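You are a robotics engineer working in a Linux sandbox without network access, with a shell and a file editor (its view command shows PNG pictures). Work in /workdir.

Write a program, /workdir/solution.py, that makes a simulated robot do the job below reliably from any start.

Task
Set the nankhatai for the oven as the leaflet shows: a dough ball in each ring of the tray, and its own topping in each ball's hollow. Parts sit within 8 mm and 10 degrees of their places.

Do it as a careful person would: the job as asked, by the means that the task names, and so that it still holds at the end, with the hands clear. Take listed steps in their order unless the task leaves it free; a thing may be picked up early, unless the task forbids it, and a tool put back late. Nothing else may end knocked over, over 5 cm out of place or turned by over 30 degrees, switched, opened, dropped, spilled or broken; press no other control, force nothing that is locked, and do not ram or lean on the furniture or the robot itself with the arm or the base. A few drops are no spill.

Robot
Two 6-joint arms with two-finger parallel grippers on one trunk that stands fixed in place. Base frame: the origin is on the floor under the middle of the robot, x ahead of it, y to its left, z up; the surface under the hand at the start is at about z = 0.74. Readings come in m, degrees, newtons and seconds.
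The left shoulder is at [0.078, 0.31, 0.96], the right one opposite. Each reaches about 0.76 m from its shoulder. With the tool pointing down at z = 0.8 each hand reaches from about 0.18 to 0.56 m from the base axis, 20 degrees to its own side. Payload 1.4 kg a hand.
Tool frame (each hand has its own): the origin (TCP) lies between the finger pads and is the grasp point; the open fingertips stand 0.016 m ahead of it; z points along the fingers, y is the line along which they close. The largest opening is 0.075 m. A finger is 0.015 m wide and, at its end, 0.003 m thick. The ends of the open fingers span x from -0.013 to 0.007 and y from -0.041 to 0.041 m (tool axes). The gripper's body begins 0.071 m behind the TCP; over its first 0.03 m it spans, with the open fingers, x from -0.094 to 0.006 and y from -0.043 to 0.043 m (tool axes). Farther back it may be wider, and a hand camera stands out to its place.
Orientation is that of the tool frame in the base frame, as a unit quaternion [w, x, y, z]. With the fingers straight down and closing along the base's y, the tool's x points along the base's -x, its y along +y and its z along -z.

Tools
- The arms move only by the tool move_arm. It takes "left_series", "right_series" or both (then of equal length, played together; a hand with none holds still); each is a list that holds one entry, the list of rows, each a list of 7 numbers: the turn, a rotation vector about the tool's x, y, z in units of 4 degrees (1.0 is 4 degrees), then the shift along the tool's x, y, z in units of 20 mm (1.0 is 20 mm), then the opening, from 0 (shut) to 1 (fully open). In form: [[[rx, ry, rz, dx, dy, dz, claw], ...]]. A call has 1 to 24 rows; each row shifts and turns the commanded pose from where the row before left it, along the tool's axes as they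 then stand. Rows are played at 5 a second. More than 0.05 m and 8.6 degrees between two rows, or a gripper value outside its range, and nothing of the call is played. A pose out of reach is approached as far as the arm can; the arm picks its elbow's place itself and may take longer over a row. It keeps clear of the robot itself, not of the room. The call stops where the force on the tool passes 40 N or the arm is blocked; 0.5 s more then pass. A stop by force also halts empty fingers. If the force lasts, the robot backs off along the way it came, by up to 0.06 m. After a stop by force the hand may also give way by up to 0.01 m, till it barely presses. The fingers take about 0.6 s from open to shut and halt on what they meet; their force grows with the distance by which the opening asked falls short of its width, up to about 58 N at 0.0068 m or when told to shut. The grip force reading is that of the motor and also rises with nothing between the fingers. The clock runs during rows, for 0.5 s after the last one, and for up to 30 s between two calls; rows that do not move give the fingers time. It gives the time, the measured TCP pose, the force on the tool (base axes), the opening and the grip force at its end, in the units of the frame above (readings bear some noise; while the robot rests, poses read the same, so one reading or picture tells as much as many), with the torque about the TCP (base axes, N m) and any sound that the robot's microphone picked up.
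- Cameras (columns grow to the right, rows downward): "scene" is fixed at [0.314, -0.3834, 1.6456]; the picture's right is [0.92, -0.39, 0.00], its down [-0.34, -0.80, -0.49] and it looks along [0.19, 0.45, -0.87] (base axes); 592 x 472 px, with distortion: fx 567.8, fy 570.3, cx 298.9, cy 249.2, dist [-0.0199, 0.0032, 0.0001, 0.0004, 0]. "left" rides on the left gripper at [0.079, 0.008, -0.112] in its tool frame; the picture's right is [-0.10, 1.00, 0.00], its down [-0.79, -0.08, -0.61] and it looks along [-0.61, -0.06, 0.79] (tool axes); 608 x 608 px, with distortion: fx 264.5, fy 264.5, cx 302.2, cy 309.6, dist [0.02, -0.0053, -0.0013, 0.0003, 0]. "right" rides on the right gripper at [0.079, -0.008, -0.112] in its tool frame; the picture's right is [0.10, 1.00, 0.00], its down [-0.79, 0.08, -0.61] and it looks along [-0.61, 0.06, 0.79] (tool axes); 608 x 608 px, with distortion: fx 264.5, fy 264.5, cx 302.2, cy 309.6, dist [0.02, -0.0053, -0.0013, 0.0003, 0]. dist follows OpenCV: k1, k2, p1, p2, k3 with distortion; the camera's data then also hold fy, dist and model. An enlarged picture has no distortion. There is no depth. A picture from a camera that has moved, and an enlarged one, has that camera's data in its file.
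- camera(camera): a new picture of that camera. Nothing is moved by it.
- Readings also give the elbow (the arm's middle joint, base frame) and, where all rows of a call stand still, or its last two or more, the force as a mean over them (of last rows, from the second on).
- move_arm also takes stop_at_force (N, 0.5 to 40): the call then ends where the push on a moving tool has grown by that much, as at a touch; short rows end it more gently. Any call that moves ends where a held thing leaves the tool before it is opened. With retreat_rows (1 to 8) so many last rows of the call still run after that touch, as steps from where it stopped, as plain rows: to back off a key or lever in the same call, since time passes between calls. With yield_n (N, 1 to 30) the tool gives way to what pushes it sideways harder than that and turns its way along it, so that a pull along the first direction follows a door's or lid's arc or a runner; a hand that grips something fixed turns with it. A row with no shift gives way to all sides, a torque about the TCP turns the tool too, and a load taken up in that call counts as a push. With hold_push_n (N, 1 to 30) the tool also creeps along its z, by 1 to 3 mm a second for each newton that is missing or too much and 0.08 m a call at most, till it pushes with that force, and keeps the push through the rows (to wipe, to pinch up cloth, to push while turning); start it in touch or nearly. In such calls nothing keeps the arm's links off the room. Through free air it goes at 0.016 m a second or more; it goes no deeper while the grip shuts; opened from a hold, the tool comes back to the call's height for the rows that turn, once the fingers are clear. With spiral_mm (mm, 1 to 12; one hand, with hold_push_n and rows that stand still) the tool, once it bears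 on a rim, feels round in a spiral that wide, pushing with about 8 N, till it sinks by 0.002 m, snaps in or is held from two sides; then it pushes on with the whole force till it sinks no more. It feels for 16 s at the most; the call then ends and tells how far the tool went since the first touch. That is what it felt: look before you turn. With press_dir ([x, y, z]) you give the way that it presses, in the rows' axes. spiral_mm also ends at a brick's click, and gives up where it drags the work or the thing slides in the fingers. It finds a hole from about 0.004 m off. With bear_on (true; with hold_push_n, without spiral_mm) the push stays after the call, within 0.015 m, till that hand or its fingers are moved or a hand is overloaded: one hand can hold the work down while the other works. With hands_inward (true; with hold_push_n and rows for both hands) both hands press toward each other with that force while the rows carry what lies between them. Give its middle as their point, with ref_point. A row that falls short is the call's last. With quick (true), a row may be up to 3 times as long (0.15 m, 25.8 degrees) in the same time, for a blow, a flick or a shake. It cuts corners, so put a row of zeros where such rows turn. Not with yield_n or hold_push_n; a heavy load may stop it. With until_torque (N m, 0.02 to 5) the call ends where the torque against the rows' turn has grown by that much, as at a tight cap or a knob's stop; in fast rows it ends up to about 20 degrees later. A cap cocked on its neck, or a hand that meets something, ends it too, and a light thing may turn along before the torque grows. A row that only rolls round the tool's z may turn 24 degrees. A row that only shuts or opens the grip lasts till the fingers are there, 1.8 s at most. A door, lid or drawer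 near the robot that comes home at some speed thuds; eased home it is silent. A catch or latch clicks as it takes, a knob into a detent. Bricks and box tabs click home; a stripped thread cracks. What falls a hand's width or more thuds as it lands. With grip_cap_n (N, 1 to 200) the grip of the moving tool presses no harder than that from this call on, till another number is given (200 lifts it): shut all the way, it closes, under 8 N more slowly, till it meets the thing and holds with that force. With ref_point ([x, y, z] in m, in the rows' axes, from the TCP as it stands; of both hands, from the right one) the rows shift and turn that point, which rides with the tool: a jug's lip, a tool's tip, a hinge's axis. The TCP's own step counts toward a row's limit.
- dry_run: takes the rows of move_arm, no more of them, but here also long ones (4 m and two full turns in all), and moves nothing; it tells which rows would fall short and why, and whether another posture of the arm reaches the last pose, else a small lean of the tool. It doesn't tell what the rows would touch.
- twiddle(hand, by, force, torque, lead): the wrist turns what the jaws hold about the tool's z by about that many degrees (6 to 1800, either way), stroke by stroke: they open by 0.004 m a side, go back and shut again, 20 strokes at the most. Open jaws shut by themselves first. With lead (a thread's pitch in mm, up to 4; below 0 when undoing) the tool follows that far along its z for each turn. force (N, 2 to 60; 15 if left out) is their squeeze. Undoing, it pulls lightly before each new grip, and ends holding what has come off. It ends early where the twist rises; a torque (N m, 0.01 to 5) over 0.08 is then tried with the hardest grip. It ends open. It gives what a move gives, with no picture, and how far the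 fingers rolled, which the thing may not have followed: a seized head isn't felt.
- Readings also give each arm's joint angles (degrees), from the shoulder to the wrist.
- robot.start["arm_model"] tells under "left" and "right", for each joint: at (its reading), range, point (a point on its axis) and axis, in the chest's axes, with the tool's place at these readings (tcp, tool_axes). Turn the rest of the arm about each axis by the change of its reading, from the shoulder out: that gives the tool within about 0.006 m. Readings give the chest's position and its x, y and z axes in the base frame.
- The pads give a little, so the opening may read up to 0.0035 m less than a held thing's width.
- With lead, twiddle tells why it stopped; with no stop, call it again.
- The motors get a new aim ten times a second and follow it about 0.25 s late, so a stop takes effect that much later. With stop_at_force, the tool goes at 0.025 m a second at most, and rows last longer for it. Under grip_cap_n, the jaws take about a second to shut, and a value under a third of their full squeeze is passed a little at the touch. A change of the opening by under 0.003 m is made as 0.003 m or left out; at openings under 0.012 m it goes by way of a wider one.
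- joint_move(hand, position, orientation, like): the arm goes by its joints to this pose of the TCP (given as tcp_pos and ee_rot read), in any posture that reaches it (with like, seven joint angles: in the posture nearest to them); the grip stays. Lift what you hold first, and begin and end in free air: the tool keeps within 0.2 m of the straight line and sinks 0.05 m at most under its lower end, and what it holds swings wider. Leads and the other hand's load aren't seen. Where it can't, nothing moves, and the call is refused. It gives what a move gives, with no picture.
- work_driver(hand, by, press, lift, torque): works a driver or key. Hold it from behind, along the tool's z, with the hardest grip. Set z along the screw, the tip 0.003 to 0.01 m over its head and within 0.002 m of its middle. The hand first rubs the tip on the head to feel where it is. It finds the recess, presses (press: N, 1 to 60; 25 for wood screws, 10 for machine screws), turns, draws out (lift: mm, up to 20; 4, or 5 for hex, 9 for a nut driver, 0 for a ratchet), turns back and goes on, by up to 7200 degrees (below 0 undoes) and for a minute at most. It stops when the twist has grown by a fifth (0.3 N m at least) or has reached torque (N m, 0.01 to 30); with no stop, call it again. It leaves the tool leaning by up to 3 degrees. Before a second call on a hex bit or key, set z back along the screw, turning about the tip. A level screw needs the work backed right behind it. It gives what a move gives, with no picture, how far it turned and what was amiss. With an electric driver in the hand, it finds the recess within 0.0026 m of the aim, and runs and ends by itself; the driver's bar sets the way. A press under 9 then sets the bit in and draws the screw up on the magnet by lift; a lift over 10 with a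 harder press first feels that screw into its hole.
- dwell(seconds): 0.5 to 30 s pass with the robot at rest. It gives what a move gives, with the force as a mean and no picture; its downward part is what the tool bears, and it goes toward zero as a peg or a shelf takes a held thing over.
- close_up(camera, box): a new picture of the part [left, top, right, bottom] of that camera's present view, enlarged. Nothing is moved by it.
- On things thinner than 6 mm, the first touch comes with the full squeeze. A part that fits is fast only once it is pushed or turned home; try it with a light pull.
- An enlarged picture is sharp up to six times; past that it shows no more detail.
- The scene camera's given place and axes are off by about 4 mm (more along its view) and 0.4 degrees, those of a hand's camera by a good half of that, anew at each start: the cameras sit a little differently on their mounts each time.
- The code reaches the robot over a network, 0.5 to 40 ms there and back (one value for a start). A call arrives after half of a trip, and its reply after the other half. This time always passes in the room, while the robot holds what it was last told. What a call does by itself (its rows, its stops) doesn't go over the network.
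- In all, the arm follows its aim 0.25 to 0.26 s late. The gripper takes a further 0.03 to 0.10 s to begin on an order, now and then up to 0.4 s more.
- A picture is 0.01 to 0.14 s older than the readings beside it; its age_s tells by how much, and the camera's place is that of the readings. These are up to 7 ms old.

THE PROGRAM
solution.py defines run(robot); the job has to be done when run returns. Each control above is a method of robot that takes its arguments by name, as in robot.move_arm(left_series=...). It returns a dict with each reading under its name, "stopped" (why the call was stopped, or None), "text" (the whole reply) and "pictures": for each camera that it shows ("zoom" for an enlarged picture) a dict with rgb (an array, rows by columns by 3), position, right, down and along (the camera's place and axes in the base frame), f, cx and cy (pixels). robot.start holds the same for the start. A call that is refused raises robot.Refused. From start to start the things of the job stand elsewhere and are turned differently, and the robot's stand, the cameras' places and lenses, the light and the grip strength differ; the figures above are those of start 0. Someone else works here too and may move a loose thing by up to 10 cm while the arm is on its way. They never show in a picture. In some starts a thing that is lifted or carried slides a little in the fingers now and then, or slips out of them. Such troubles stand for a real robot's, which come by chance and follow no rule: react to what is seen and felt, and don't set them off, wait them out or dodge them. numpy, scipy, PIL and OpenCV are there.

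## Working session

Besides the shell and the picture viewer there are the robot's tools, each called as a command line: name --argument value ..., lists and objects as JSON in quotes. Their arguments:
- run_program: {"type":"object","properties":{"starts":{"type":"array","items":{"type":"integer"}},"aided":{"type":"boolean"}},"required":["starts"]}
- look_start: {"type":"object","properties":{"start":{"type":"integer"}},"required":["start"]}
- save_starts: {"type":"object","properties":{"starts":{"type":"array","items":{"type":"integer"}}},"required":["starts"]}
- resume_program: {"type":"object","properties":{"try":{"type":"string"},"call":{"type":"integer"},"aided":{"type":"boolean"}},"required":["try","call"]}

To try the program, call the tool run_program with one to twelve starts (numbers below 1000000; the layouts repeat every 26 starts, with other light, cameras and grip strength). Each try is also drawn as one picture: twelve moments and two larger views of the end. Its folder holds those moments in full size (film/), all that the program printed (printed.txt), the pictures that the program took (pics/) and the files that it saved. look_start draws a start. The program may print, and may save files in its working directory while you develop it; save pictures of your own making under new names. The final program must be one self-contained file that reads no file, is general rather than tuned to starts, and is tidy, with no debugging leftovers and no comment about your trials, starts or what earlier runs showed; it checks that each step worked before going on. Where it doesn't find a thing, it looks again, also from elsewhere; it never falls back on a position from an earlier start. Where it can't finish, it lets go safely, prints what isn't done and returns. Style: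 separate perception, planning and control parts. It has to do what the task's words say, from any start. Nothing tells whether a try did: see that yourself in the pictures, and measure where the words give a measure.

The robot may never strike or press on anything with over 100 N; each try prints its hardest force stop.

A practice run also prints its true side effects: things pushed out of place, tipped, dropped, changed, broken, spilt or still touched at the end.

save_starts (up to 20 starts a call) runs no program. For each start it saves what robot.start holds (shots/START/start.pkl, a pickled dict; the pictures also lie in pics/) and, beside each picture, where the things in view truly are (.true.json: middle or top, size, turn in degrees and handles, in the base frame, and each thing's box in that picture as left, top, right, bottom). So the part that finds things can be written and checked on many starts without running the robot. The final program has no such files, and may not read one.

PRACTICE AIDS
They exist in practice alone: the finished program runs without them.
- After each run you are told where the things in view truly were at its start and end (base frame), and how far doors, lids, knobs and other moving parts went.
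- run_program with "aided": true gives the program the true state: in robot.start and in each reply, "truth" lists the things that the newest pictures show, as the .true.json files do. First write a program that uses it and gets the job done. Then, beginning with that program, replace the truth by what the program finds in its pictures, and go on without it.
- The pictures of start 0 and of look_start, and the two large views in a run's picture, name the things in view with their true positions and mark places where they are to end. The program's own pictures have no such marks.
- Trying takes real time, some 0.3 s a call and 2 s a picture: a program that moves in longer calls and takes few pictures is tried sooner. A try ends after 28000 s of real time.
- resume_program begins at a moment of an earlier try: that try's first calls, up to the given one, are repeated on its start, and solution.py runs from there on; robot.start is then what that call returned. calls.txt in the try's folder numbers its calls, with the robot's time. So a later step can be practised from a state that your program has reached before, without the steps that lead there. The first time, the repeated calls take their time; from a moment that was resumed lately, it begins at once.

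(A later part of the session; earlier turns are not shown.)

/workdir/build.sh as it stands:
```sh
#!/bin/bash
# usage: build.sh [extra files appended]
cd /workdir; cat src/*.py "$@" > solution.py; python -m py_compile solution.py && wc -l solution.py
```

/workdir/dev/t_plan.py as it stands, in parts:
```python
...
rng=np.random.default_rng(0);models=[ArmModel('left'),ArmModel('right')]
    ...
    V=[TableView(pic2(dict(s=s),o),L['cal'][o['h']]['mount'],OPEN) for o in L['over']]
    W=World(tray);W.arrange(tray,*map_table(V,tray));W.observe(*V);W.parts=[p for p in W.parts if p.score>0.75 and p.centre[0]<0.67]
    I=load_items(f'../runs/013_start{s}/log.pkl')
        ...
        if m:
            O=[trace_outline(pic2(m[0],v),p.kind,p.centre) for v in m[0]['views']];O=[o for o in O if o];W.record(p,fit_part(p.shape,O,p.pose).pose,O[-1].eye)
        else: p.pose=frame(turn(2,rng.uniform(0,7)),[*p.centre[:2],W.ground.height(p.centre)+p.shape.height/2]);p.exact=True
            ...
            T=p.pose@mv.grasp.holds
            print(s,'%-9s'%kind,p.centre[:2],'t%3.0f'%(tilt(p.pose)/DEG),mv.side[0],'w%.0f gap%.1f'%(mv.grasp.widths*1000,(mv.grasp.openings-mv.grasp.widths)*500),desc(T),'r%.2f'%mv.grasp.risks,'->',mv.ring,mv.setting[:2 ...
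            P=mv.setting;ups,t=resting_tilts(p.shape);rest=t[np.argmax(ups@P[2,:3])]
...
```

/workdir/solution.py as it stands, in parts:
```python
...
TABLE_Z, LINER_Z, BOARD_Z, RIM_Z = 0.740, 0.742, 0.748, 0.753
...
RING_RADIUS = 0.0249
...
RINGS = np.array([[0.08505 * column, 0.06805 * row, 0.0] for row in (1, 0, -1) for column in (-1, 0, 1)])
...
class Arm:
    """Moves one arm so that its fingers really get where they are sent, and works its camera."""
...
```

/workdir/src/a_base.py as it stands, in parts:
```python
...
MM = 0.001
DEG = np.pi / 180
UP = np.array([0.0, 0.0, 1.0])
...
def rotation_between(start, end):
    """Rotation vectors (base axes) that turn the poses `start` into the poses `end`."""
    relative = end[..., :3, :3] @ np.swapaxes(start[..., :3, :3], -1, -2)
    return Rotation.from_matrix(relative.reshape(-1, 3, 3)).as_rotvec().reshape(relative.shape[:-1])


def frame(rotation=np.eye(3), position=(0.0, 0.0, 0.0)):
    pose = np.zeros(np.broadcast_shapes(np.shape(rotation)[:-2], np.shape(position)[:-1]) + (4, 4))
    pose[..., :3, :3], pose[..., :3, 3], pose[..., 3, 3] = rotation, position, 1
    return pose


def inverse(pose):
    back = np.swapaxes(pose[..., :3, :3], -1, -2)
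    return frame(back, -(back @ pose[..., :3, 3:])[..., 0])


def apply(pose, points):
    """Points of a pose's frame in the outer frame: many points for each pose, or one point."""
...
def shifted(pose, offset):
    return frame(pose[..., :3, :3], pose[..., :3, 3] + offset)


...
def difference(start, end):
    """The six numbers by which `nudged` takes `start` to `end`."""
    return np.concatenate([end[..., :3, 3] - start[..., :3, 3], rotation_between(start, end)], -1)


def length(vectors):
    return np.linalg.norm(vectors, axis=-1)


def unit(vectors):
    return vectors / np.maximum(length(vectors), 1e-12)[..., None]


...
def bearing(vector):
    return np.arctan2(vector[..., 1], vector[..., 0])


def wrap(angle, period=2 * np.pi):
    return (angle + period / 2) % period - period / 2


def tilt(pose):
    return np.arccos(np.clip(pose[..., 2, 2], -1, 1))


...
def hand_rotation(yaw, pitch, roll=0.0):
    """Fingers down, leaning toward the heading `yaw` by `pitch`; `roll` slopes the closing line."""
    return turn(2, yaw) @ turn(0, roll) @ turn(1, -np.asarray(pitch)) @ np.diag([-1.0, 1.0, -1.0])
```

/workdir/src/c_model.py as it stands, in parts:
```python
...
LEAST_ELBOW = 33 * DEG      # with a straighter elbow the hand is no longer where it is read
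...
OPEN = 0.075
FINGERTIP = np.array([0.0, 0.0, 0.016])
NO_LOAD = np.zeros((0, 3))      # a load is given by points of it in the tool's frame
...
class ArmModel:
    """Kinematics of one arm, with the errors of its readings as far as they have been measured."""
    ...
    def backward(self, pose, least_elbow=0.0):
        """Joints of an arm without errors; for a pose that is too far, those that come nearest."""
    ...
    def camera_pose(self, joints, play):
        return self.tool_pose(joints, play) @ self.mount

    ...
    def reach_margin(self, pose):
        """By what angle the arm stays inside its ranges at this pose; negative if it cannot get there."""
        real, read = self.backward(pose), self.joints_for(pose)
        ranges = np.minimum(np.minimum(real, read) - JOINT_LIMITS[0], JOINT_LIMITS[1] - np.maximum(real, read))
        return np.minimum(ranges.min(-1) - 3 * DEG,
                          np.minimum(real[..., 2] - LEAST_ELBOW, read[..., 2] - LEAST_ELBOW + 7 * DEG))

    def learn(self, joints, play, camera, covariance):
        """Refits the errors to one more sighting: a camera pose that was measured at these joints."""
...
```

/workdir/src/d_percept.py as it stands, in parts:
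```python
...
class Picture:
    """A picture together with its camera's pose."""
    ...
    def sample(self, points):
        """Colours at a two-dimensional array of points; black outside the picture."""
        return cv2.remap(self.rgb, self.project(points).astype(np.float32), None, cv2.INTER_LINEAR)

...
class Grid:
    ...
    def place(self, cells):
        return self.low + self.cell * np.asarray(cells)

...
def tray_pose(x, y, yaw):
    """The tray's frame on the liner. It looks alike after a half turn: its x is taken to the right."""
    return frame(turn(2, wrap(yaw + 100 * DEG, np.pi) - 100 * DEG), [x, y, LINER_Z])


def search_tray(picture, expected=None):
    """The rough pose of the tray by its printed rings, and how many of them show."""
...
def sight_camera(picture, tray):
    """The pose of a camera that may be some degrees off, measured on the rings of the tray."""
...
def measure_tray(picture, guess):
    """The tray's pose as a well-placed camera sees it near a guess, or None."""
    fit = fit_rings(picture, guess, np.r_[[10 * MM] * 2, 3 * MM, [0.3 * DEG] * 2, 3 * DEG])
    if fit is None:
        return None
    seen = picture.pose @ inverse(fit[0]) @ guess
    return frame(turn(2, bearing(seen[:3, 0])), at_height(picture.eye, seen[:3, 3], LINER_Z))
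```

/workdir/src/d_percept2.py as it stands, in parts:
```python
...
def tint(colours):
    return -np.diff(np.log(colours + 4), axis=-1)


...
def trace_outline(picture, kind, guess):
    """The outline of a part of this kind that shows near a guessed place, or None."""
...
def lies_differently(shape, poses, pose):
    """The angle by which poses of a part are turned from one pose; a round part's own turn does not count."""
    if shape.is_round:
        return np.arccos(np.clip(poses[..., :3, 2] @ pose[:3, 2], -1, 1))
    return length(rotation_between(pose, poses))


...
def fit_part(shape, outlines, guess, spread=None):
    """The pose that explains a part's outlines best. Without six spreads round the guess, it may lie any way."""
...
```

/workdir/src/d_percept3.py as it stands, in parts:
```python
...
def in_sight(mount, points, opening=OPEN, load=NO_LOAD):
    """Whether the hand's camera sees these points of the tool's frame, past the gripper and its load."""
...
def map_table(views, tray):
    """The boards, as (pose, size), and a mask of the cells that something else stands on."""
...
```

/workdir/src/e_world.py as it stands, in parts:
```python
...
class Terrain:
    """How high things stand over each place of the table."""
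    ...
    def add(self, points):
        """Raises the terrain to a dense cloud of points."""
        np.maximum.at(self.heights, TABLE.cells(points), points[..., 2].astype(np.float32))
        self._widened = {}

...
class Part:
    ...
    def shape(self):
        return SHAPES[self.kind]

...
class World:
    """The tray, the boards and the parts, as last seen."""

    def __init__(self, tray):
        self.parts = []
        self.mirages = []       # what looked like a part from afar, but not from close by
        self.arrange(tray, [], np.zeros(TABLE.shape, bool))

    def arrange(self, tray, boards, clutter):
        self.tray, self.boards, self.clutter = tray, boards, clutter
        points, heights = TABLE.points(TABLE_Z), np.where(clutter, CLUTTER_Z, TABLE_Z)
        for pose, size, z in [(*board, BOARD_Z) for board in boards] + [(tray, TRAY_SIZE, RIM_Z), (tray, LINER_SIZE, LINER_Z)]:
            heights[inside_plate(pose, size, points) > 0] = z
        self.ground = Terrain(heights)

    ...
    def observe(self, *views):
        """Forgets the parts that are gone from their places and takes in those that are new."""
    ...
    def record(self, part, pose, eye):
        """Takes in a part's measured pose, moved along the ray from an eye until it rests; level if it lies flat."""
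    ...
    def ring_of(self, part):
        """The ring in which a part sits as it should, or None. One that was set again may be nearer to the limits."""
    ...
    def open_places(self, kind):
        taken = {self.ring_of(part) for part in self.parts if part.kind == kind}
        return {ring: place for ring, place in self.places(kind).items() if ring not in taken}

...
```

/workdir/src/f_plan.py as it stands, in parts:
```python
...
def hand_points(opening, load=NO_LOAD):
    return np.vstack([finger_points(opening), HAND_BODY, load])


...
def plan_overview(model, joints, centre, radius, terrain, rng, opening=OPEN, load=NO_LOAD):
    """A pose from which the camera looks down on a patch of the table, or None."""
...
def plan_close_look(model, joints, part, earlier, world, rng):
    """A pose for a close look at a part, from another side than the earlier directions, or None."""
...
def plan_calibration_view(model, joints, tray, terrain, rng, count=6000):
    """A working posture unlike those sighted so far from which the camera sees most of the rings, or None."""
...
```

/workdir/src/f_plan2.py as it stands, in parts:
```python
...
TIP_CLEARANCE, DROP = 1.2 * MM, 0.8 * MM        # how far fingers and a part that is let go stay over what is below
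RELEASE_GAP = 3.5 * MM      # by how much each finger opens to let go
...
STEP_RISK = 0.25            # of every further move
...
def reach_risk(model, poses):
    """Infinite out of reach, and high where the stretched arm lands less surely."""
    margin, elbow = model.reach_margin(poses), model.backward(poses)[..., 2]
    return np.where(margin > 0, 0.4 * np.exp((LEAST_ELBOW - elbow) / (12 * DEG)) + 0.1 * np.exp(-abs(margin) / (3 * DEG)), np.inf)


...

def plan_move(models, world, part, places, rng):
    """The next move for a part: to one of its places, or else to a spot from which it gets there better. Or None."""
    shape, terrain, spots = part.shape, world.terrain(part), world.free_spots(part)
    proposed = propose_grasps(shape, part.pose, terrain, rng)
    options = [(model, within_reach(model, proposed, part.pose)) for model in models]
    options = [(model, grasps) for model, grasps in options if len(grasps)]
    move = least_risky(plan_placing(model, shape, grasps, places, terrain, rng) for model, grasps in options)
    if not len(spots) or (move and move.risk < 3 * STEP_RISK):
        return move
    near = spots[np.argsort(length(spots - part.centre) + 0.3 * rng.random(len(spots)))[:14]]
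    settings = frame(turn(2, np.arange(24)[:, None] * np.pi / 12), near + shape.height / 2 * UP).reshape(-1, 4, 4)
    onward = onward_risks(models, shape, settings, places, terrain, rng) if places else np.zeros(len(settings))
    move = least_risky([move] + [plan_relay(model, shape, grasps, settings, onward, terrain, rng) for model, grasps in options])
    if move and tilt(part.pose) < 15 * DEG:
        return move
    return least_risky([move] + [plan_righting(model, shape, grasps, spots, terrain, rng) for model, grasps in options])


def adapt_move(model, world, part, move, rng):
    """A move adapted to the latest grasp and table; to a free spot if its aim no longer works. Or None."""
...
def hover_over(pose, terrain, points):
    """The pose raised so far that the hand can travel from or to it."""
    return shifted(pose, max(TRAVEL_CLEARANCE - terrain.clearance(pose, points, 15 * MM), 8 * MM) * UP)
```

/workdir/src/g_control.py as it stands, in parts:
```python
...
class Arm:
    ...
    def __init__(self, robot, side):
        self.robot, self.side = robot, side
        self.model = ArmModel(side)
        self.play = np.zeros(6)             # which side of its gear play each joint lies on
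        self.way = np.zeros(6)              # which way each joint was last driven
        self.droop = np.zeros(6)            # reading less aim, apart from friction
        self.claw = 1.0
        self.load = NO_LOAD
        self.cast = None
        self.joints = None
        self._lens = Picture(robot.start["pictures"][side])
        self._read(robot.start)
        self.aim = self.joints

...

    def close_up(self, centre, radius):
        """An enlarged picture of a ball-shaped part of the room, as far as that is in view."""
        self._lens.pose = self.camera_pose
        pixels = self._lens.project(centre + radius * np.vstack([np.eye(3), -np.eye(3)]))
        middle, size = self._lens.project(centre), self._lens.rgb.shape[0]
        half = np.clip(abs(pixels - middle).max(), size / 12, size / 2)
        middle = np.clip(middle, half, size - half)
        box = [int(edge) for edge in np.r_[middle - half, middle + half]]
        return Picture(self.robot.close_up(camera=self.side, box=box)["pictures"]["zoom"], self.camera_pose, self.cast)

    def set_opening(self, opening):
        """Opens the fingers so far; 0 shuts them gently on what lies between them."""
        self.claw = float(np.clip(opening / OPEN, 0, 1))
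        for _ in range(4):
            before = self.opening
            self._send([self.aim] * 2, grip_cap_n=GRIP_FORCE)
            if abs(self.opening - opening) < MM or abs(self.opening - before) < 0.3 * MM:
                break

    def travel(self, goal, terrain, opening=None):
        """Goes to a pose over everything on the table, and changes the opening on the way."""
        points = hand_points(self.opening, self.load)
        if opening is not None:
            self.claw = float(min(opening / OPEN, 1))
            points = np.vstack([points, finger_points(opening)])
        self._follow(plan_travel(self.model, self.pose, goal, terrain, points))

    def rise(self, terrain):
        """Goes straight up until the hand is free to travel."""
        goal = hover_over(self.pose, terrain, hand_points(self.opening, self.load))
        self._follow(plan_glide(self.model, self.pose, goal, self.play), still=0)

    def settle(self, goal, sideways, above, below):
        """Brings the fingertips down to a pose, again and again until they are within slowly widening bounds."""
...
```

```bash
cd /workdir; python - <<'E'
def sub(f,a,b,n=1):
    s=open(f).read(); assert s.count(a)>=1,(f,a); open(f,'w').write(s.replace(a,b))
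f='src/f_plan2.py'
sub(f,'''    """Infinite out of reach, and high where the stretched arm lands less surely."""
    margin, elbow = model.reach_margin(poses), model.backward(poses)[..., 2]
    return np.where(margin > 0, 0.4 * np.exp((LEAST_ELBOW - elbow) / (12 * DEG)) + 0.1 * np.exp(-abs(margin) / (3 * DEG)), np.inf)
''','''    """Infinite out of reach; high where the stretched arm lands less surely, or the camera gets a flat view."""
    margin, elbow = model.reach_margin(poses), model.backward(poses)[..., 2]
    risk = (0.4 * np.exp((LEAST_ELBOW - elbow) / (12 * DEG)) + 0.1 * np.exp(-abs(margin) / (3 * DEG))
            + np.where(poses[..., 2, 0] < 0, 0.2, 0.1) * poses[..., 2, 0] ** 2)
    return np.where(margin > 0, risk, np.inf)
''')
sub(f,'move.risk < 3 * STEP_RISK','move.risk < 2.5 * STEP_RISK')
f='src/d_percept.py'
s=open(f).read()
s+='''

def find_tray(picture, expected=None, rings=5.0):
    """The tray's pose if at least so many of its rings show in the picture of a well-placed camera, or None."""
    guess, count = search_tray(picture, expected)
    return measure_tray(picture, guess) if count >= rings else None


def is_same_tray(tray, other):
    return (length(tray[:3, 3] - other[:3, 3]) < 4 * MM
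            and abs(wrap(bearing(tray[:3, 0]) - bearing(other[:3, 0]), np.pi)) < 2 * DEG)
'''
open(f,'w').write(s)
E
cat > src/h_job.py <<'E'


# ======================================================================================
# The job
# ======================================================================================

RESTS = {"left": frame(hand_rotation(35 * DEG, 0), [0.25, 0.45, 0.88]),
         "right": frame(hand_rotation(-5 * DEG, 0), [0.28, -0.32, 0.88])}
CALIBRATION_VIEWS = 10
CLEAR_LEAD = 10         # of a fit that leaves no doubt about how a part lies


class Unfinished(Exception):
    """The job cannot go on."""


class TrayMoved(Exception):
    """The tray is no longer where it was measured."""


class Scout:
    """Moves the cameras about to find out where things are. One arm is out at a time; the other rests."""

    def __init__(self, robot):
        self.robot = robot
        self.rng = np.random.default_rng(0)
        self.arms = {side: Arm(robot, side) for side in RESTS}
        self.out = set(RESTS)
        self.unknown_terrain = Terrain(CLUTTER_Z + 5 * MM)
        self.world = None

    def terrain(self):
        return self.world.terrain() if self.world else self.unknown_terrain

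    def park(self, keep=None):
        for side in sorted(self.out - {keep}):
            self.arms[side].travel(RESTS[side], self.terrain(), OPEN)
            self.out.discard(side)

    def arm(self, side):
        self.park(keep=side)
        self.out.add(side)
        return self.arms[side]

    def arm_near(self, point):
        return self.arm(min(self.arms, key=lambda side: length(point - self.arms[side].model.foot) - 0.08 * (side in self.out)))

    def look_over(self, arm, centre, radius, terrain):
        """Takes the camera to where it looks down on a patch of the table, if there is such a place."""
        loaded = len(arm.load) > 0
        pose = plan_overview(arm.model, arm.joints, centre, radius, terrain, self.rng, arm.opening if loaded else OPEN, arm.load)
        if pose is not None:
            arm.travel(pose, terrain, None if loaded else OPEN)

    def locate_tray(self):
        """The tray's pose, from the scene camera if that sees it, else from a hand."""
        self.park()
        for side in (None, None, "left", "right"):
            if side:
                self.look_over(self.arm(side), np.array([0.52, 0.13, LINER_Z]), 0.22, self.unknown_terrain)
            picture = self.arms[side].picture() if side else Picture(self.robot.camera(camera="scene")["pictures"]["scene"])
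            tray = find_tray(picture)
            if tray is not None:
                return tray
        raise Unfinished("the tray was not found")

    def calibrate(self, arm, tray):
        """Measures the errors of an arm's readings, and its camera's colour cast, on the rings of the tray."""
        model, tints = arm.model, []
        for _ in range(2 * CALIBRATION_VIEWS):
            pose = plan_calibration_view(model, arm.joints, tray, self.unknown_terrain, self.rng)
            if pose is None:
                continue
            arm.travel(pose, self.unknown_terrain, OPEN)
            picture = arm.picture()
            sighting = sight_camera(picture, tray)
            if sighting:
                model.learn(arm.joints, arm.play, *sighting)
                picture.pose, centres = sighting[0], apply(tray, RINGS)
                seen = in_sight(model.mount, apply(inverse(arm.pose), centres))
                tints += list(tint(picture.sample(centres[None])[0, seen]))
            if len(model.sightings) == CALIBRATION_VIEWS:
                arm.cast = np.median(tints, 0)
                return
        raise Unfinished(f"the {arm.side} camera did not see the tray's rings")

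    def prepare(self):
        """Calibrates both arms on a tray that stays where it is meanwhile, and surveys the table."""
        tray = self.locate_tray()
        for _ in range(3):
            for side in self.arms:
                self.arms[side].model = ArmModel(side)
                self.calibrate(self.arm(side), tray)
            before, tray = tray, self.locate_tray()
            if is_same_tray(tray, before):
                return self.survey(before)
        raise Unfinished("the tray does not stay in its place")

    def survey(self, tray, wide=False):
        """Looks over the tray and the boards beside it, or over all the table in reach, and maps what is there."""
        across = np.arange(0.66, -0.45, -0.13) if wide else tray[1, 3] + np.array([0.37, 0.21, 0.0, -0.2, -0.34])
        ahead = np.array([0.3, 0.45, 0.6]) + self.rng.uniform(-0.03, 0.03) if wide else np.array([0.4, 0.61])
        views = []
        for number, y in enumerate(across):
            for x in ahead[::(-1) ** number]:
                centre = np.array([x, y, BOARD_Z])
                arm = self.arm_near(centre)
                self.look_over(arm, centre, 0.12, self.unknown_terrain)
                views.append(arm.view())
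        world = self.world or World()
        world.arrange(tray, *map_table(views, tray))
        world.mirages.clear()
        world.observe(*views)
        self.world = world

    def inspect(self, part):
        """Measures a part from close by and from several sides. One that is not there is forgotten."""
        arm, outlines, ways, fit = self.arm_near(part.centre), [], [], None
        part.exact = False
        for look in range(5):
            pose = plan_close_look(arm.model, arm.joints, part, ways, self.world, self.rng)
            if pose is None:
                continue
            arm.travel(pose, self.terrain(), OPEN)
            ways.append(unit(arm.camera_pose[:3, 3] - part.centre))
            outline = self.outline(arm, part.kind, part.centre)
            if look == 0 or outline is None:
                self.world.observe(arm.view())
                if part not in self.world.parts:
                    return
            if outline is None:
                continue
            outlines.append(outline)
            if len(outlines) > 1:
                trial = fit_part(part.shape, outlines[-3:], part.pose)
                if trial.matches:
                    fit, eye = trial, outline.eye
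                    if fit.lead > CLEAR_LEAD:
                        break
        if fit:
            self.world.record(part, fit.pose, eye)
        else:
            self.world.parts.remove(part)
            self.world.mirages.append(part)

    @staticmethod
    def outline(arm, kind, centre):
        return trace_outline(arm.close_up(centre, SHAPES[kind].radius + 10 * MM), kind, centre)

    def remeasure(self, arm, part):
        """Where a measured part shows from the camera's present place; None if it is not as it was."""
        outline = self.outline(arm, part.kind, part.centre)
        fit = outline and fit_part(part.shape, [outline], part.pose, np.r_[[1.5 * MM] * 3, [1.5 * DEG] * 3])
        if fit and fit.matches and length(fit.pose[:3, 3] - part.centre) < 3.5 * MM:
            return frame(part.pose[:3, :3], fit.pose[:3, 3])
        return None

    def review(self):
        """Looks once more at every part on the tray, and measures anew whatever has changed."""
        for ring in range(len(RINGS)):
            centre = apply(self.world.tray, RINGS[ring])
            parts = [part for part in self.world.parts if length((part.centre - centre)[:2]) < RING_RADIUS]
            if parts:
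                arm = self.arm_near(centre)
                pose = plan_close_look(arm.model, arm.joints, parts[-1], [], self.world, self.rng)
                if pose is not None:
                    arm.travel(pose, self.terrain(), OPEN)
                for part in [part for part in parts if not part.exact or self.remeasure(arm, part) is None]:
                    if part in self.world.parts:
                        self.inspect(part)


class Transfer:
    """Carries out one move of a part, and checks each stage of it."""

    def __init__(self, scout, part, move):
        self.scout, self.world, self.part, self.move = scout, scout.world, part, move
        self.arm = scout.arm(move.side)
        self.source = None      # the tool's pose at which the part was taken

    def run(self):
        """Whether the part was taken and set down. In any case the hand ends empty and clear of the table."""
        try:
            if self.take() and self.bring():
                self.set_down()
                return True
        except Blocked as stop:
            print(f"the {self.arm.side} arm was stopped while moving a piece of {self.part.kind}: {stop}")
        finally:
            self.back_out()
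        return False

    def take(self):
        arm, part, grasp, terrain = self.arm, self.part, self.move.grasp, self.world.terrain()
        arm.travel(hover_over(part.pose @ grasp.holds, terrain, hand_points(grasp.openings)), terrain, grasp.openings)
        seen = self.scout.remeasure(arm, part)
        part.exact = False
        if seen is None:
            return False
        bound = (1.5 if part.shape is BALL else 0.8) * MM
        if not arm.settle(seen @ grasp.holds, max(bound, MM), bound, 1.2 * MM):
            return False
        arm.set_opening(0.0)
        if abs(arm.opening - grasp.widths) > 3.5 * MM:
            return False
        self.source = arm.pose
        self.world.parts.remove(part)
        line = self.source[:3, 1]
        self.hold(shifted(seen, line * (line @ (self.source[:3, 3] - seen[:3, 3]))))
        self.measure_hold(np.r_[[1.5 * MM] * 2, 0.5 * MM, [1.5 * DEG] * 2, 6 * DEG])
        arm.rise(self.world.terrain())
        return self.is_held()

    def hold(self, pose):
        self.move = replace(self.move, grasp=replace(self.move.grasp, holds=inverse(pose) @ self.arm.pose))
        self.arm.load = apply(inverse(self.move.grasp.holds), self.part.shape.dots)

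    def held_pose(self):
        return self.arm.pose @ inverse(self.move.grasp.holds)

    def is_held(self):
        return self.source is not None and self.arm.opening > 5 * MM

    def measure_hold(self, spread):
        """Measures how the part sits in the fingers: nearly as expected, or else slid."""
        expected = self.held_pose()
        outline = self.scout.outline(self.arm, self.part.kind, expected[:3, 3])
        for trial in (spread, np.r_[[4 * MM] * 3, [20 * DEG] * 3]) if outline else ():
            fit = fit_part(self.part.shape, [outline], expected, trial)
            if fit.matches:
                return self.hold(fit.pose)

    def bring(self):
        """Carries the part to just over where it is to be let go, and sees that this place is as expected."""
        arm, world = self.arm, self.world
        for _ in range(4):
            self.scout.look_over(arm, self.move.setting[:3, 3], 0.06, world.terrain())
            view = arm.view()
            self.check_tray(view.picture)
            world.observe(view)
            if not self.adapt():
                return False
            aim, terrain = self.move.setting[:3, 3], world.terrain()
            arm.travel(hover_over(self.move.release, terrain, hand_points(arm.opening, arm.load)), terrain)
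            self.measure_hold(np.r_[[0.7 * MM] * 3, [1 * DEG] * 3])
            if not self.adapt():
                return False
            if length(self.move.release[:3, 3] - arm.pose[:3, 3] + 0.02 * UP) < 0.03:
                return True
        return False

    def check_tray(self, picture):
        if self.move.ring is not None and self.part.shape is BALL:
            tray = find_tray(picture, self.world.tray, 2.5)
            if tray is not None and not is_same_tray(tray, self.world.tray):
                raise TrayMoved

    def adapt(self):
        move = self.is_held() and adapt_move(self.arm.model, self.world, self.part, self.move, self.scout.rng)
        self.move = move or self.move
        return bool(move)

    def set_down(self):
        sideways = 4 * MM if self.move.ring is None else 1.5 * MM if self.part.shape is BALL else MM
        self.arm.settle(self.move.release, sideways, 1.2 * MM, DROP)
        self.part.placings += self.move.ring is not None
        self.let_go()

    def let_go(self):
        if self.is_held():
            self.part.pose = self.held_pose()
            self.world.parts.append(self.part)
        self.source, self.arm.load = None, NO_LOAD
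        self.arm.set_opening(max(self.arm.opening, self.move.grasp.widths) + 2 * RELEASE_GAP)

    def back_out(self):
        """Puts a part that is still held back where it was, and lifts the open hand."""
        arm, terrain = self.arm, self.world.terrain()
        if self.is_held():
            arm.travel(hover_over(self.source, terrain, hand_points(arm.opening, arm.load)), terrain)
            arm.settle(shifted(self.source, DROP * UP), 1.5 * MM, 1.2 * MM, DROP)
        if arm.claw == 0:
            self.let_go()
        arm.rise(self.world.terrain())


class Job:
    def __init__(self, robot):
        self.scout = Scout(robot)

    @property
    def world(self):
        return self.scout.world

    def run(self):
        self.scout.prepare()
        for _ in range(4):
            try:
                for kind in ROWS:
                    self.fill_row(kind)
                self.scout.review()
            except TrayMoved:
                self.scout.survey(self.scout.locate_tray())
                self.scout.review()
            if not self.missing():
                return

    def missing(self):
        """How many parts of each kind are not in their places."""
        counts = {kind: 3 - len(self.world.places(kind)) + len(self.world.open_places(kind)) if self.world else 3 for kind in ROWS}
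        return {kind: count for kind, count in counts.items() if count}

    def fill_row(self, kind):
        """Does one step of the leaflet."""
        world, searches = self.world, 0
        for _ in range(70):
            places = world.open_places(kind)
            if not places:
                return
            loose = [part for part in world.parts if part.kind == kind and part.failures < 6 and world.ring_of(part) is None]
            if not loose:
                if searches == 2:
                    return
                self.scout.survey(world.tray, wide=searches > 0)
                searches += 1
                continue
            part = min(loose, key=lambda part: (part.score < 0.8, part.failures // 2, not part.exact, part.centre[0]))
            if part.exact:
                self.advance(part, places)
            else:
                self.scout.inspect(part)

    def advance(self, part, places):
        """Takes a part one move nearer to one of these places, or clears the way for that."""
        world, models = self.world, [arm.model for arm in self.scout.arms.values()]
        move = plan_move(models, world, part, places, self.scout.rng)
        if move is None or not Transfer(self.scout, part, move).run():
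            part.failures += 1
        if move and part in world.parts:
            self.scout.inspect(part)


def run(robot):
    job = Job(robot)
    try:
        job.run()
    except (Unfinished, Blocked, robot.Refused) as reason:
        print(f"stopped early: {reason}")
    job.scout.park()
    missing = job.missing()
    print("not in place: " + ", ".join(f"{count} {kind}" for kind, count in missing.items()) if missing else "all parts are in place")
E
python - <<'E'
def sub(f,a,b,n=1):
    s=open(f).read(); assert s.count(a)>=1,(f,a); open(f,'w').write(s.replace(a,b))
f='/workdir/src/e_world.py'
sub(f,'''    def __init__(self, tray):
        self.parts = []''','''    def __init__(self):
        self.tray = self.boards = self.clutter = self.ground = None
        self.parts = []''')
sub(f,'''        self.arrange(tray, [], np.zeros(TABLE.shape, bool))
''','')
E
sed -i 's/W=World(tray)/W=World()/' dev/t_plan.py dev/t_over.py
cat > dev/trace.py <<'E'


# ---- development tracing (never part of the final file)
import pickle, time, traceback
np.set_printoptions(precision=1, suppress=True, linewidth=220, floatmode='fixed', sign=' ')
LOG = dict(outl=[], views=[], cal={}, snaps=[])
class Tap:
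    def __init__(s, robot): s.r = robot; s.start = robot.start; s.Refused = robot.Refused; s.last = robot.start; s.n = 0; s.truth = []; s.pic = None; s.clock = 0
    def __getattr__(s, n):
        def f(**k):
            s.last = getattr(s.r, n)(**k); s.n += 1; s.clock = s.last.get('clock', s.clock)
            if n in ('camera', 'close_up'): s.truth = s.last.get('truth') or []; s.pic = list(s.last['pictures'].values())[0]
            if s.last.get('stopped'): P('STOPPED', s.last['text'][:400].replace('\n', ' | '))
            for line in s.last.get('text', '').split('\n'):
                if 'sound' in line.lower() or 'thud' in line.lower(): P('SOUND', line)
            return s.last
        return f
TAP = None
def P(*a): print(f'[{TAP.n} {TAP.clock:.0f}s]', *a, flush=True)
def desc(T): return 'y%.0f p%.0f r%.0f' % (wrap(bearing(T[:3, 1]) - np.pi / 2) / DEG, np.arctan2(-T[2, 0], -T[2, 2]) / DEG, np.arcsin(T[2, 1]) / DEG)
def pdesc(T): return '%s t%.0f yaw%.0f' % (T[:3, 3] * 1000, tilt(T) / DEG, bearing(T[:3, 0]) / DEG)
OFF = [np.eye(4)]
def vs_truth(kind, pose):
    m = [t for t in TAP.truth if kind in t['name']]
    if not m: return ''
    pose = OFF[0] @ pose
    t = min(m, key=lambda t: length(pose[:3, 3] - t['centre']))
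    return '| err %s true t%d dyaw %.0f' % ((pose[:3, 3] - t['centre']) * 1000, t['tilt'], 0 if SHAPES[kind].is_round else wrap(bearing(pose[:3, 0]) - t['yaw'] * DEG) / DEG)
def hook(owner, name):
    old = getattr(owner, name) if isinstance(owner, type) else owner[name]
    def deco(f):
        def new(*a, **k): return f(old, *a, **k)
        if isinstance(owner, type): setattr(owner, name, staticmethod(new) if isinstance(owner.__dict__[name], staticmethod) else new)
        else: owner[name] = new
    return deco
G = globals()
def meta(p): return {k: v for k, v in p.items() if k != 'rgb'}
def dump(): pickle.dump(LOG, open('log.pkl', 'wb'))
@hook(Scout, 'locate_tray')
def _(old, s):
    T = old(s); tt = [t for t in TAP.truth if 'tray' in t['name']]
    if tt: OFF[0] = tray_pose(*tt[0]['centre'][:2], tt[0]['yaw'] * DEG) @ inverse(T)
    P('tray', pdesc(T)); LOG['off'] = OFF[0]; return T
@hook(ArmModel, 'learn')
def _(old, m, joints, play, camera, cov):
    tip = inverse(m.mount)[:3, 3]; m.errs = getattr(m, 'errs', []) + [length(apply(m.camera_pose(joints, play), tip) - apply(camera, tip)) * 1000]
    old(m, joints, play, camera, cov)
@hook(Scout, 'calibrate')
def _(old, s, arm, tray):
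    old(s, arm, tray); P('calibrated', arm.side, np.array(arm.model.errs), 'cast', arm.cast * 100)
    LOG['cal'][arm.side] = dict(err=arm.model._errors, cast=arm.cast, sight=arm.model.sightings)
@hook(Scout, 'survey')
def _(old, s, tray, wide=False):
    old(s, tray, wide); w = s.world
    P('survey', wide, [np.round(b[1] * 1000).tolist() for b in w.boards], ' '.join('%s(%.0f,%.0f)%.2f' % (p.kind[:4], *p.centre[:2] * 1000, p.score) for p in w.parts))
    LOG['table'] = (w.tray, w.boards, np.packbits(w.clutter))
@hook(Arm, 'view')
def _(old, a):
    v = old(a); LOG['views'].append(dict(n=TAP.n, side=a.side, pose=v.picture.pose, opening=a.opening, load=a.load, meta=meta(TAP.pic))); return v
@hook(World, 'observe')
def _(old, w, *views):
    before = list(w.parts); old(w, *views)
    d = lambda p: '%s(%.0f,%.0f,%.0f)%.2f' % (p.kind[:4], *p.centre * 1000, p.score)
    gone, new = [d(p) for p in before if p not in w.parts], [d(p) for p in w.parts if p not in before]
    if before and (gone or new): P('  observe: gone', gone, 'new', new)
@hook(Scout, 'outline')
def _(old, arm, kind, centre):
    o = old(arm, kind, centre)
    LOG['outl'].append(dict(n=TAP.n, side=arm.side, kind=kind, guess=centre.copy(), pose=arm.camera_pose, tool=arm.pose, opening=arm.opening, held=len(arm.load) > 0, meta=meta(TAP.pic), truth=TAP.truth, ok=o is not None))
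    if o is None: P('   no outline', kind, centre * 1000)
    return o
FITS = []
@hook(G, 'fit_part')
def _(old, shape, outlines, guess, spread=None):
    f = old(shape, outlines, guess, spread); FITS.append('%s%.0f' % ('' if f.matches else 'BAD', min(f.lead, 99)))
    LOG['outl'][-1].setdefault('fits', []).append(dict(guess=guess, spread=spread, pose=f.pose, matches=f.matches, count=len(outlines))); return f
def fits():
    s = ','.join(FITS); FITS.clear(); return s
@hook(Scout, 'inspect')
def _(old, s, part):
    old(s, part)
    if part in s.world.parts:
        pl = s.world.places(part.kind); near = min(pl.values(), key=lambda T: length(T[:3, 3] - part.centre), default=None)
        extra = '' if near is None or length(near[:3, 3] - part.centre) > 0.02 else 'PLACE off %s turn %.1f ring %s' % ((part.centre - near[:3, 3]) * 1000, lies_differently(part.shape, part.pose, near) / DEG, s.world.ring_of(part))
        P('inspect', part.kind, pdesc(part.pose), fits(), vs_truth(part.kind, part.pose), extra)
    else: P('inspect', part.kind, part.centre * 1000, 'MIRAGE' if part in s.world.mirages else 'GONE', fits(), vs_truth(part.kind, part.pose))
@hook(Scout, 'remeasure')
def _(old, s, arm, part):
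    T = old(s, arm, part); P('  remeasure', part.kind, 'CHANGED' if T is None else (T[:3, 3] - part.centre) * 1000, fits(), vs_truth(part.kind, part.pose if T is None else T)); return T
@hook(G, 'plan_move')
def _(old, models, world, part, places, rng):
    LOG['snaps'].append(dict(n=TAP.n, part=world.parts.index(part), parts=[dict(vars(p)) for p in world.parts])); dump()
    t0 = time.process_time(); mv = old(models, world, part, places, rng)
    if mv is None: P('PLAN NONE', part.kind)
    else: P('PLAN', part.kind, mv.side, 'w%.1f gap%.1f' % (mv.grasp.widths * 1000, (mv.grasp.openings - mv.grasp.widths) * 500), desc(part.pose @ mv.grasp.holds), 'r%.2f' % mv.grasp.risks, '-> ring', mv.ring, pdesc(mv.setting), desc(mv.release), 'drop %.1f' % (1000 * (mv.release - mv.setting @ mv.grasp.holds)[2, 3]), 'risk %.2f' % mv.risk, '%.1fs' % (time.process_time() - t0))
    return mv
@hook(Arm, 'settle')
def _(old, a, goal, *b):
    n = TAP.n; ok = old(a, goal, *b)
    P('  settle', ok, 'calls', TAP.n - n, 'miss', (apply(a.pose, FINGERTIP) - apply(goal, FINGERTIP)) * 1000, 'rot', rotation_between(goal, a.pose) / DEG, 'elbow %.0f' % (a.joints[2] / DEG), 'F', TAP.last[a.side + '_wrist_force']); return ok
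@hook(Arm, 'set_opening')
def _(old, a, w):
    n, c = TAP.n, TAP.clock; old(a, w); P('  opening %.1f -> %.1f' % (w * 1000, a.opening * 1000), 'calls', TAP.n - n, '%.1fs' % (TAP.clock - c), 'grip', TAP.last[a.side + '_grip_force'])
@hook(Transfer, 'measure_hold')
def _(old, t, spread):
    before = t.held_pose(); r = old(t, spread); d = difference(before, t.held_pose())
    P('  hold', d[:3] * 1000, d[3:] / DEG, fits(), 'w%.1f' % (t.arm.opening * 1000), 't%.0f' % (tilt(t.held_pose()) / DEG), vs_truth(t.part.kind, t.held_pose())); return r
@hook(Transfer, 'adapt')
def _(old, t):
    ring = t.move.ring; ok = old(t)
    if not ok or ring != t.move.ring: P('  ADAPT', ok, ring, '->', t.move.ring)
    return ok
@hook(Transfer, 'run')
def _(old, t):
    ok = old(t)
    if not ok: P('TRANSFER FAILED')
    return ok
_run = run
def run(robot):
    global TAP
    TAP = Tap(robot); t0 = time.time()
    try: _run(TAP)
    except Exception: traceback.print_exc(); print(traceback.format_exc())
    P('real %.0fs cpu %.0fs' % (time.time() - t0, time.process_time())); dump()
E
./build.sh dev/trace.py; ls runs/013_start2/pics | head
```

```text
2006 solution.py
000_left.json
000_left.png
000_right.json
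000_right.png
000_scene.json
000_scene.png
003_scene.json
003_scene.png
005_left.json
005_left.png
```

run_program --starts '[6,19]' --aided true

```text
start 6: the program ran to its end; ended at 4298 s after 2028 calls; force stops 0; side effects: bt round0 broken; bt round4 broken; picture: runs/014_start6/film.png
truly, at the start (base frame, m): lined oven tray middle [0.54, 0.125, 0.746], turned -90.0 degrees; cardamom dough ball middle [0.54, 0.384, 0.756], turned -131.0 degrees; whole almond middle [0.518, -0.049, 0.752], turned 20.0 degrees; cardamom dough ball middle [0.609, 0.346, 0.756], turned -90.0 degrees; whole almond middle [0.575, -0.1, 0.752], turned 93.0 degrees; cardamom dough ball middle [0.461, 0.494, 0.756], turned -90.0 degrees; whole almond middle [0.595, -0.211, 0.752], turned -1.0 degrees; rose dough ball middle [0.52, 0.525, 0.756], turned -7.0 degrees; candied cherry middle [0.431, -0.051, 0.755], turned -140.0 degrees; rose dough ball middle [0.534, 0.455, 0.756], turned -127.0 degrees; candied cherry middle [0.494, -0.157, 0.755], turned 55.0 degrees; rose dough ball middle [0.609, 0.42, 0.756], turned -90.0 degrees; candied cherry middle [0.421, -0.204, 0.755], turned 30.0 degrees; cocoa dough ball middle [0.622, 0.482, 0.756], turned -7.0 degrees; pistachio kernel middle [0.563, -0.21, 0.753], turned -87.0 degrees; cocoa dough ball middle [0.43, 0.334, 0.756], turned -32.0 degrees
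truly, at the end (base frame, m): lined oven tray middle [0.54, 0.125, 0.746], turned -90.0 degrees; cardamom dough ball middle [0.48, 0.385, 0.756], turned -129.0 degrees; whole almond middle [0.518, -0.049, 0.752], turned 20.0 degrees; cardamom dough ball middle [0.61, 0.347, 0.756], turned -90.0 degrees; whole almond middle [0.575, -0.1, 0.752], turned 93.0 degrees; cardamom dough ball middle [0.463, 0.495, 0.756], turned -89.0 degrees; whole almond middle [0.595, -0.211, 0.752], turned -1.0 degrees; rose dough ball middle [0.525, 0.527, 0.756], turned -10.0 degrees; candied cherry middle [0.431, -0.051, 0.755], turned -140.0 degrees; rose dough ball middle [0.537, 0.455, 0.756], turned -126.0 degrees; candied cherry middle [0.494, -0.157, 0.755], turned 55.0 degrees; rose dough ball middle [0.612, 0.414, 0.756], turned -90.0 degrees; candied cherry middle [0.421, -0.204, 0.755], turned 30.0 degrees; cocoa dough ball middle [0.625, 0.484, 0.756], turned -2.0 degrees; pistachio kernel middle [0.563, -0.21, 0.753], turned -87.0 degrees; cocoa dough ball middle [0.434, 0.337, 0.756], turned -34.0 degrees
29.0, 230.0]] almo(519,-47)0.99 almo(577,-98)0.98 almo(596,-208)0.96 pist(507,-242)0.94 pist(564,-207)0.93 cher(496,-154)0.85 pist(445,-156)0.85 cher(433,-48)0.80 cher(422,-202)0.80 card(463,498)0.92 card(609,350)0.90 almo(582,-370)0.71 almo(657,-294)0.51 rose(525,530)0.92 rose(613,418)0.93 almo(627,-289)0.76 coco(434,340)0.91 coco(554,315)0.89 coco(627,488)0.91 almo(642,2)0.71 almo(704,-395)0.59 almo(638,257)0.87 almo(661,-268)0.67 almo(644,190)0.69 cher(649,-288)0.84 cher(679,-278)0.83 almo(613,-319)0.82 cher(605,-336)0.77 cher(622,-306)0.77 almo(606,-351)0.75 almo(769,384)0.58 card(480,388)0.85 almo(437,1)0.78 rose(536,459)0.92 almo(434,265)0.71 almo(106,-63)0.53
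[1947 4115s] inspect rose [ 536.1  459.3  756.5] MIRAGE BAD36,BAD6,BAD33,BAD42 | err [-1.0  1.5  0.5] true t0 dyaw 0
[1970 4160s]   observe: gone ['almo(434,265,757)0.71'] new ['rose(538,459,757)0.92', 'almo(438,266,757)0.70']
[1970 4160s] survey False [[193.0, 193.0], [197.0, 229.0]] almo(519,-47)0.99 almo(577,-98)0.98 almo(596,-208)0.96 pist(507,-242)0.94 pist(564,-207)0.93 cher(496,-154)0.85 pist(445,-156)0.85 cher(433,-48)0.80 cher(422,-202)0.80 card(463,498)0.92 card(609,350)0.90 almo(582,-370)0.71 almo(657,-294)0.51 rose(525,530)0.92 rose(613,418)0.93 almo(627,-289)0.76 coco(434,340)0.91 coco(554,315)0.89 coco(627,488)0.91 almo(642,2)0.71 almo(704,-395)0.59 almo(638,257)0.87 almo(661,-268)0.67 almo(644,190)0.69 cher(649,-288)0.84 cher(679,-278)0.83 almo(613,-319)0.82 cher(605,-336)0.77 cher(622,-306)0.77 almo(606,-351)0.75 almo(769,384)0.58 card(480,388)0.85 almo(437,1)0.78 almo(106,-63)0.53 rose(538,459)0.92 almo(438,266)0.70
[2027 4264s]   observe: gone ['almo(106,-63,744)0.53', 'almo(438,266,757)0.70'] new []
[2027 4264s] survey True [[193.0, 193.0], [229.0, 230.0]] almo(519,-47)0.99 almo(577,-98)0.98 almo(596,-208)0.96 pist(507,-242)0.94 pist(564,-207)0.93 cher(496,-154)0.85 pist(445,-156)0.85 cher(433,-48)0.80 cher(422,-202)0.80 card(463,498)0.92 card(609,350)0.90 almo(582,-370)0.71 almo(657,-294)0.51 rose(525,530)0.92 rose(613,418)0.93 almo(627,-289)0.76 coco(434,340)0.91 coco(554,315)0.89 coco(627,488)0.91 almo(642,2)0.71 almo(704,-395)0.59 almo(638,257)0.87 almo(661,-268)0.67 almo(644,190)0.69 cher(649,-288)0.84 cher(679,-278)0.83 almo(613,-319)0.82 cher(605,-336)0.77 cher(622,-306)0.77 almo(606,-351)0.75 almo(769,384)0.58 card(480,388)0.85 almo(437,1)0.78 rose(538,459)0.92
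not in place: 3 cardamom, 3 rose, 3 cocoa, 3 almond, 3 cherry, 3 pistachio
[2028 4298s] real 4081s cpu 949s

start 19: the program ran to its end; ended at 4069 s after 1915 calls; force stops 0; side effects: bt round7 broken; picture: runs/014_start19/film.png
truly, at the start (base frame, m): lined oven tray middle [0.54, 0.075, 0.746], turned -90.0 degrees; cardamom dough ball middle [0.487, 0.379, 0.756], turned 160.0 degrees; whole almond middle [0.44, -0.323, 0.744], turned 2.0 degrees; cardamom dough ball middle [0.594, 0.275, 0.756], turned -77.0 degrees; whole almond middle [0.625, -0.277, 0.749], turned -149.0 degrees; cardamom dough ball middle [0.467, 0.478, 0.756], turned 71.0 degrees; whole almond middle [0.463, -0.124, 0.752], turned 1.0 degrees; rose dough ball middle [0.423, 0.283, 0.756], turned -118.0 degrees; candied cherry middle [0.47, -0.217, 0.755], turned -21.0 degrees; rose dough ball middle [0.535, 0.444, 0.756], turned -90.0 degrees; candied cherry middle [0.511, -0.259, 0.755], turned -170.0 degrees; rose dough ball middle [0.582, 0.346, 0.756], turned 52.0 degrees; candied cherry middle [0.612, -0.187, 0.755], turned -2.0 degrees; cocoa dough ball middle [0.648, 0.432, 0.756], turned -104.0 degrees; cocoa dough ball middle [0.416, 0.369, 0.755], turned -175.0 degrees; pistachio kernel middle [0.609, -0.097, 0.748], turned -54.0 degrees
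truly, at the end (base frame, m): lined oven tray middle [0.54, 0.075, 0.746], turned -90.0 degrees; cardamom dough ball middle [0.495, 0.377, 0.756], turned 161.0 degrees; whole almond middle [0.44, -0.323, 0.744], turned 2.0 degrees; cardamom dough ball middle [0.594, 0.272, 0.756], turned -77.0 degrees; whole almond middle [0.625, -0.277, 0.749], turned -149.0 degrees; cardamom dough ball middle [0.471, 0.482, 0.756], turned 71.0 degrees; whole almond middle [0.463, -0.124, 0.752], turned 1.0 degrees; rose dough ball middle [0.428, 0.283, 0.756], turned -119.0 degrees; candied cherry middle [0.47, -0.217, 0.755], turned -21.0 degrees; rose dough ball middle [0.57, 0.396, 0.756], turned -92.0 degrees; candied cherry middle [0.511, -0.259, 0.755], turned -170.0 degrees; rose dough ball middle [0.588, 0.345, 0.756], turned 51.0 degrees; candied cherry middle [0.612, -0.187, 0.755], turned -2.0 degrees; cocoa dough ball middle [0.659, 0.431, 0.754], turned -102.0 degrees; pistachio kernel middle [0.503, -0.096, 0.745], turned 177.0 degrees; cocoa dough ball middle [0.409, 0.368, 0.753], turned -173.0 degrees
lmo(399,367)0.59 coco(511,270)0.91 coco(662,438)0.91 pist(507,-91)0.97 almo(757,124)0.53 almo(646,-353)0.53 almo(643,-49)0.79 almo(636,-482)0.72 cher(639,-499)0.71 almo(591,-415)0.56 almo(601,-401)0.54 almo(743,87)0.54 coco(411,376)0.82 almo(427,186)0.74
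[1811 3836s] inspect cocoa [ 410.7  376.0  748.5] MIRAGE BAD3,BAD29,BAD4,BAD8 | err [-1.7  2.1 -4.5] true t18 dyaw 0
[1832 3876s]   observe: gone ['almo(427,186,757)0.74'] new ['coco(410,374,749)0.76', 'almo(128,-311,744)0.70', 'almo(123,-247,744)0.52']
[1832 3876s] survey False [[192.0, 192.0], [218.0, 229.0]] almo(466,-118)0.98 almo(443,-317)0.96 pist(573,-308)0.95 pist(615,-91)0.94 almo(634,-270)0.90 cher(651,-332)0.88 almo(670,-321)0.87 cher(621,-352)0.87 cher(615,-181)0.84 almo(616,-366)0.84 cher(514,-253)0.81 cher(609,-382)0.81 cher(474,-211)0.79 almo(635,-341)0.72 card(475,488)0.92 card(497,384)0.92 card(596,279)0.91 cher(683,-331)0.80 rose(431,289)0.92 rose(573,402)0.84 rose(589,352)0.93 almo(399,367)0.59 coco(511,270)0.91 coco(662,438)0.91 pist(507,-91)0.97 almo(757,124)0.53 almo(646,-353)0.53 almo(643,-49)0.79 almo(636,-482)0.72 cher(639,-499)0.71 almo(591,-415)0.56 almo(601,-401)0.54 almo(743,87)0.54 coco(410,374)0.76 almo(128,-311)0.70 almo(123,-247)0.52
[1844 3916s] inspect cocoa [ 409.8  374.3  748.5] MIRAGE BAD4,BAD8,BAD48,BAD48 | err [-2.6  0.4 -4.5] true t18 dyaw 0
[1900 4001s]   observe: gone [] new ['coco(413,372,749)0.86', 'almo(636,216,757)0.82', 'almo(432,-38,757)0.70', 'almo(802,-173,744)0.54']
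[1900 4001s] survey True [[192.0, 192.0], [218.0, 228.0]] almo(466,-118)0.98 almo(443,-317)0.96 pist(573,-308)0.95 pist(615,-91)0.94 almo(634,-270)0.90 cher(651,-332)0.88 almo(670,-321)0.87 cher(621,-352)0.87 cher(615,-181)0.84 almo(616,-366)0.84 cher(514,-253)0.81 cher(609,-382)0.81 cher(474,-211)0.79 almo(635,-341)0.72 card(475,488)0.92 card(497,384)0.92 card(596,279)0.91 cher(683,-331)0.80 rose(431,289)0.92 rose(573,402)0.84 rose(589,352)0.93 almo(399,367)0.59 coco(511,270)0.91 coco(662,438)0.91 pist(507,-91)0.97 almo(757,124)0.53 almo(646,-353)0.53 almo(643,-49)0.79 almo(636,-482)0.72 cher(639,-499)0.71 almo(591,-415)0.56 almo(601,-401)0.54 almo(743,87)0.54 almo(128,-311)0.70 almo(123,-247)0.52 coco(413,372)0.86 almo(636,216)0.82 almo(432,-38)0.70 almo(802,-173)0.54
[1913 4062s] inspect cocoa [ 413.3  371.8  748.5] MIRAGE BAD46,BAD38,BAD4,BAD13 | err [ 0.9 -2.0 -4.5] true t18 dyaw 0
not in place: 3 cardamom, 3 rose, 3 cocoa, 3 almond, 3 cherry, 3 pistachio
[1915 4069s] real 3886s cpu 975s
```

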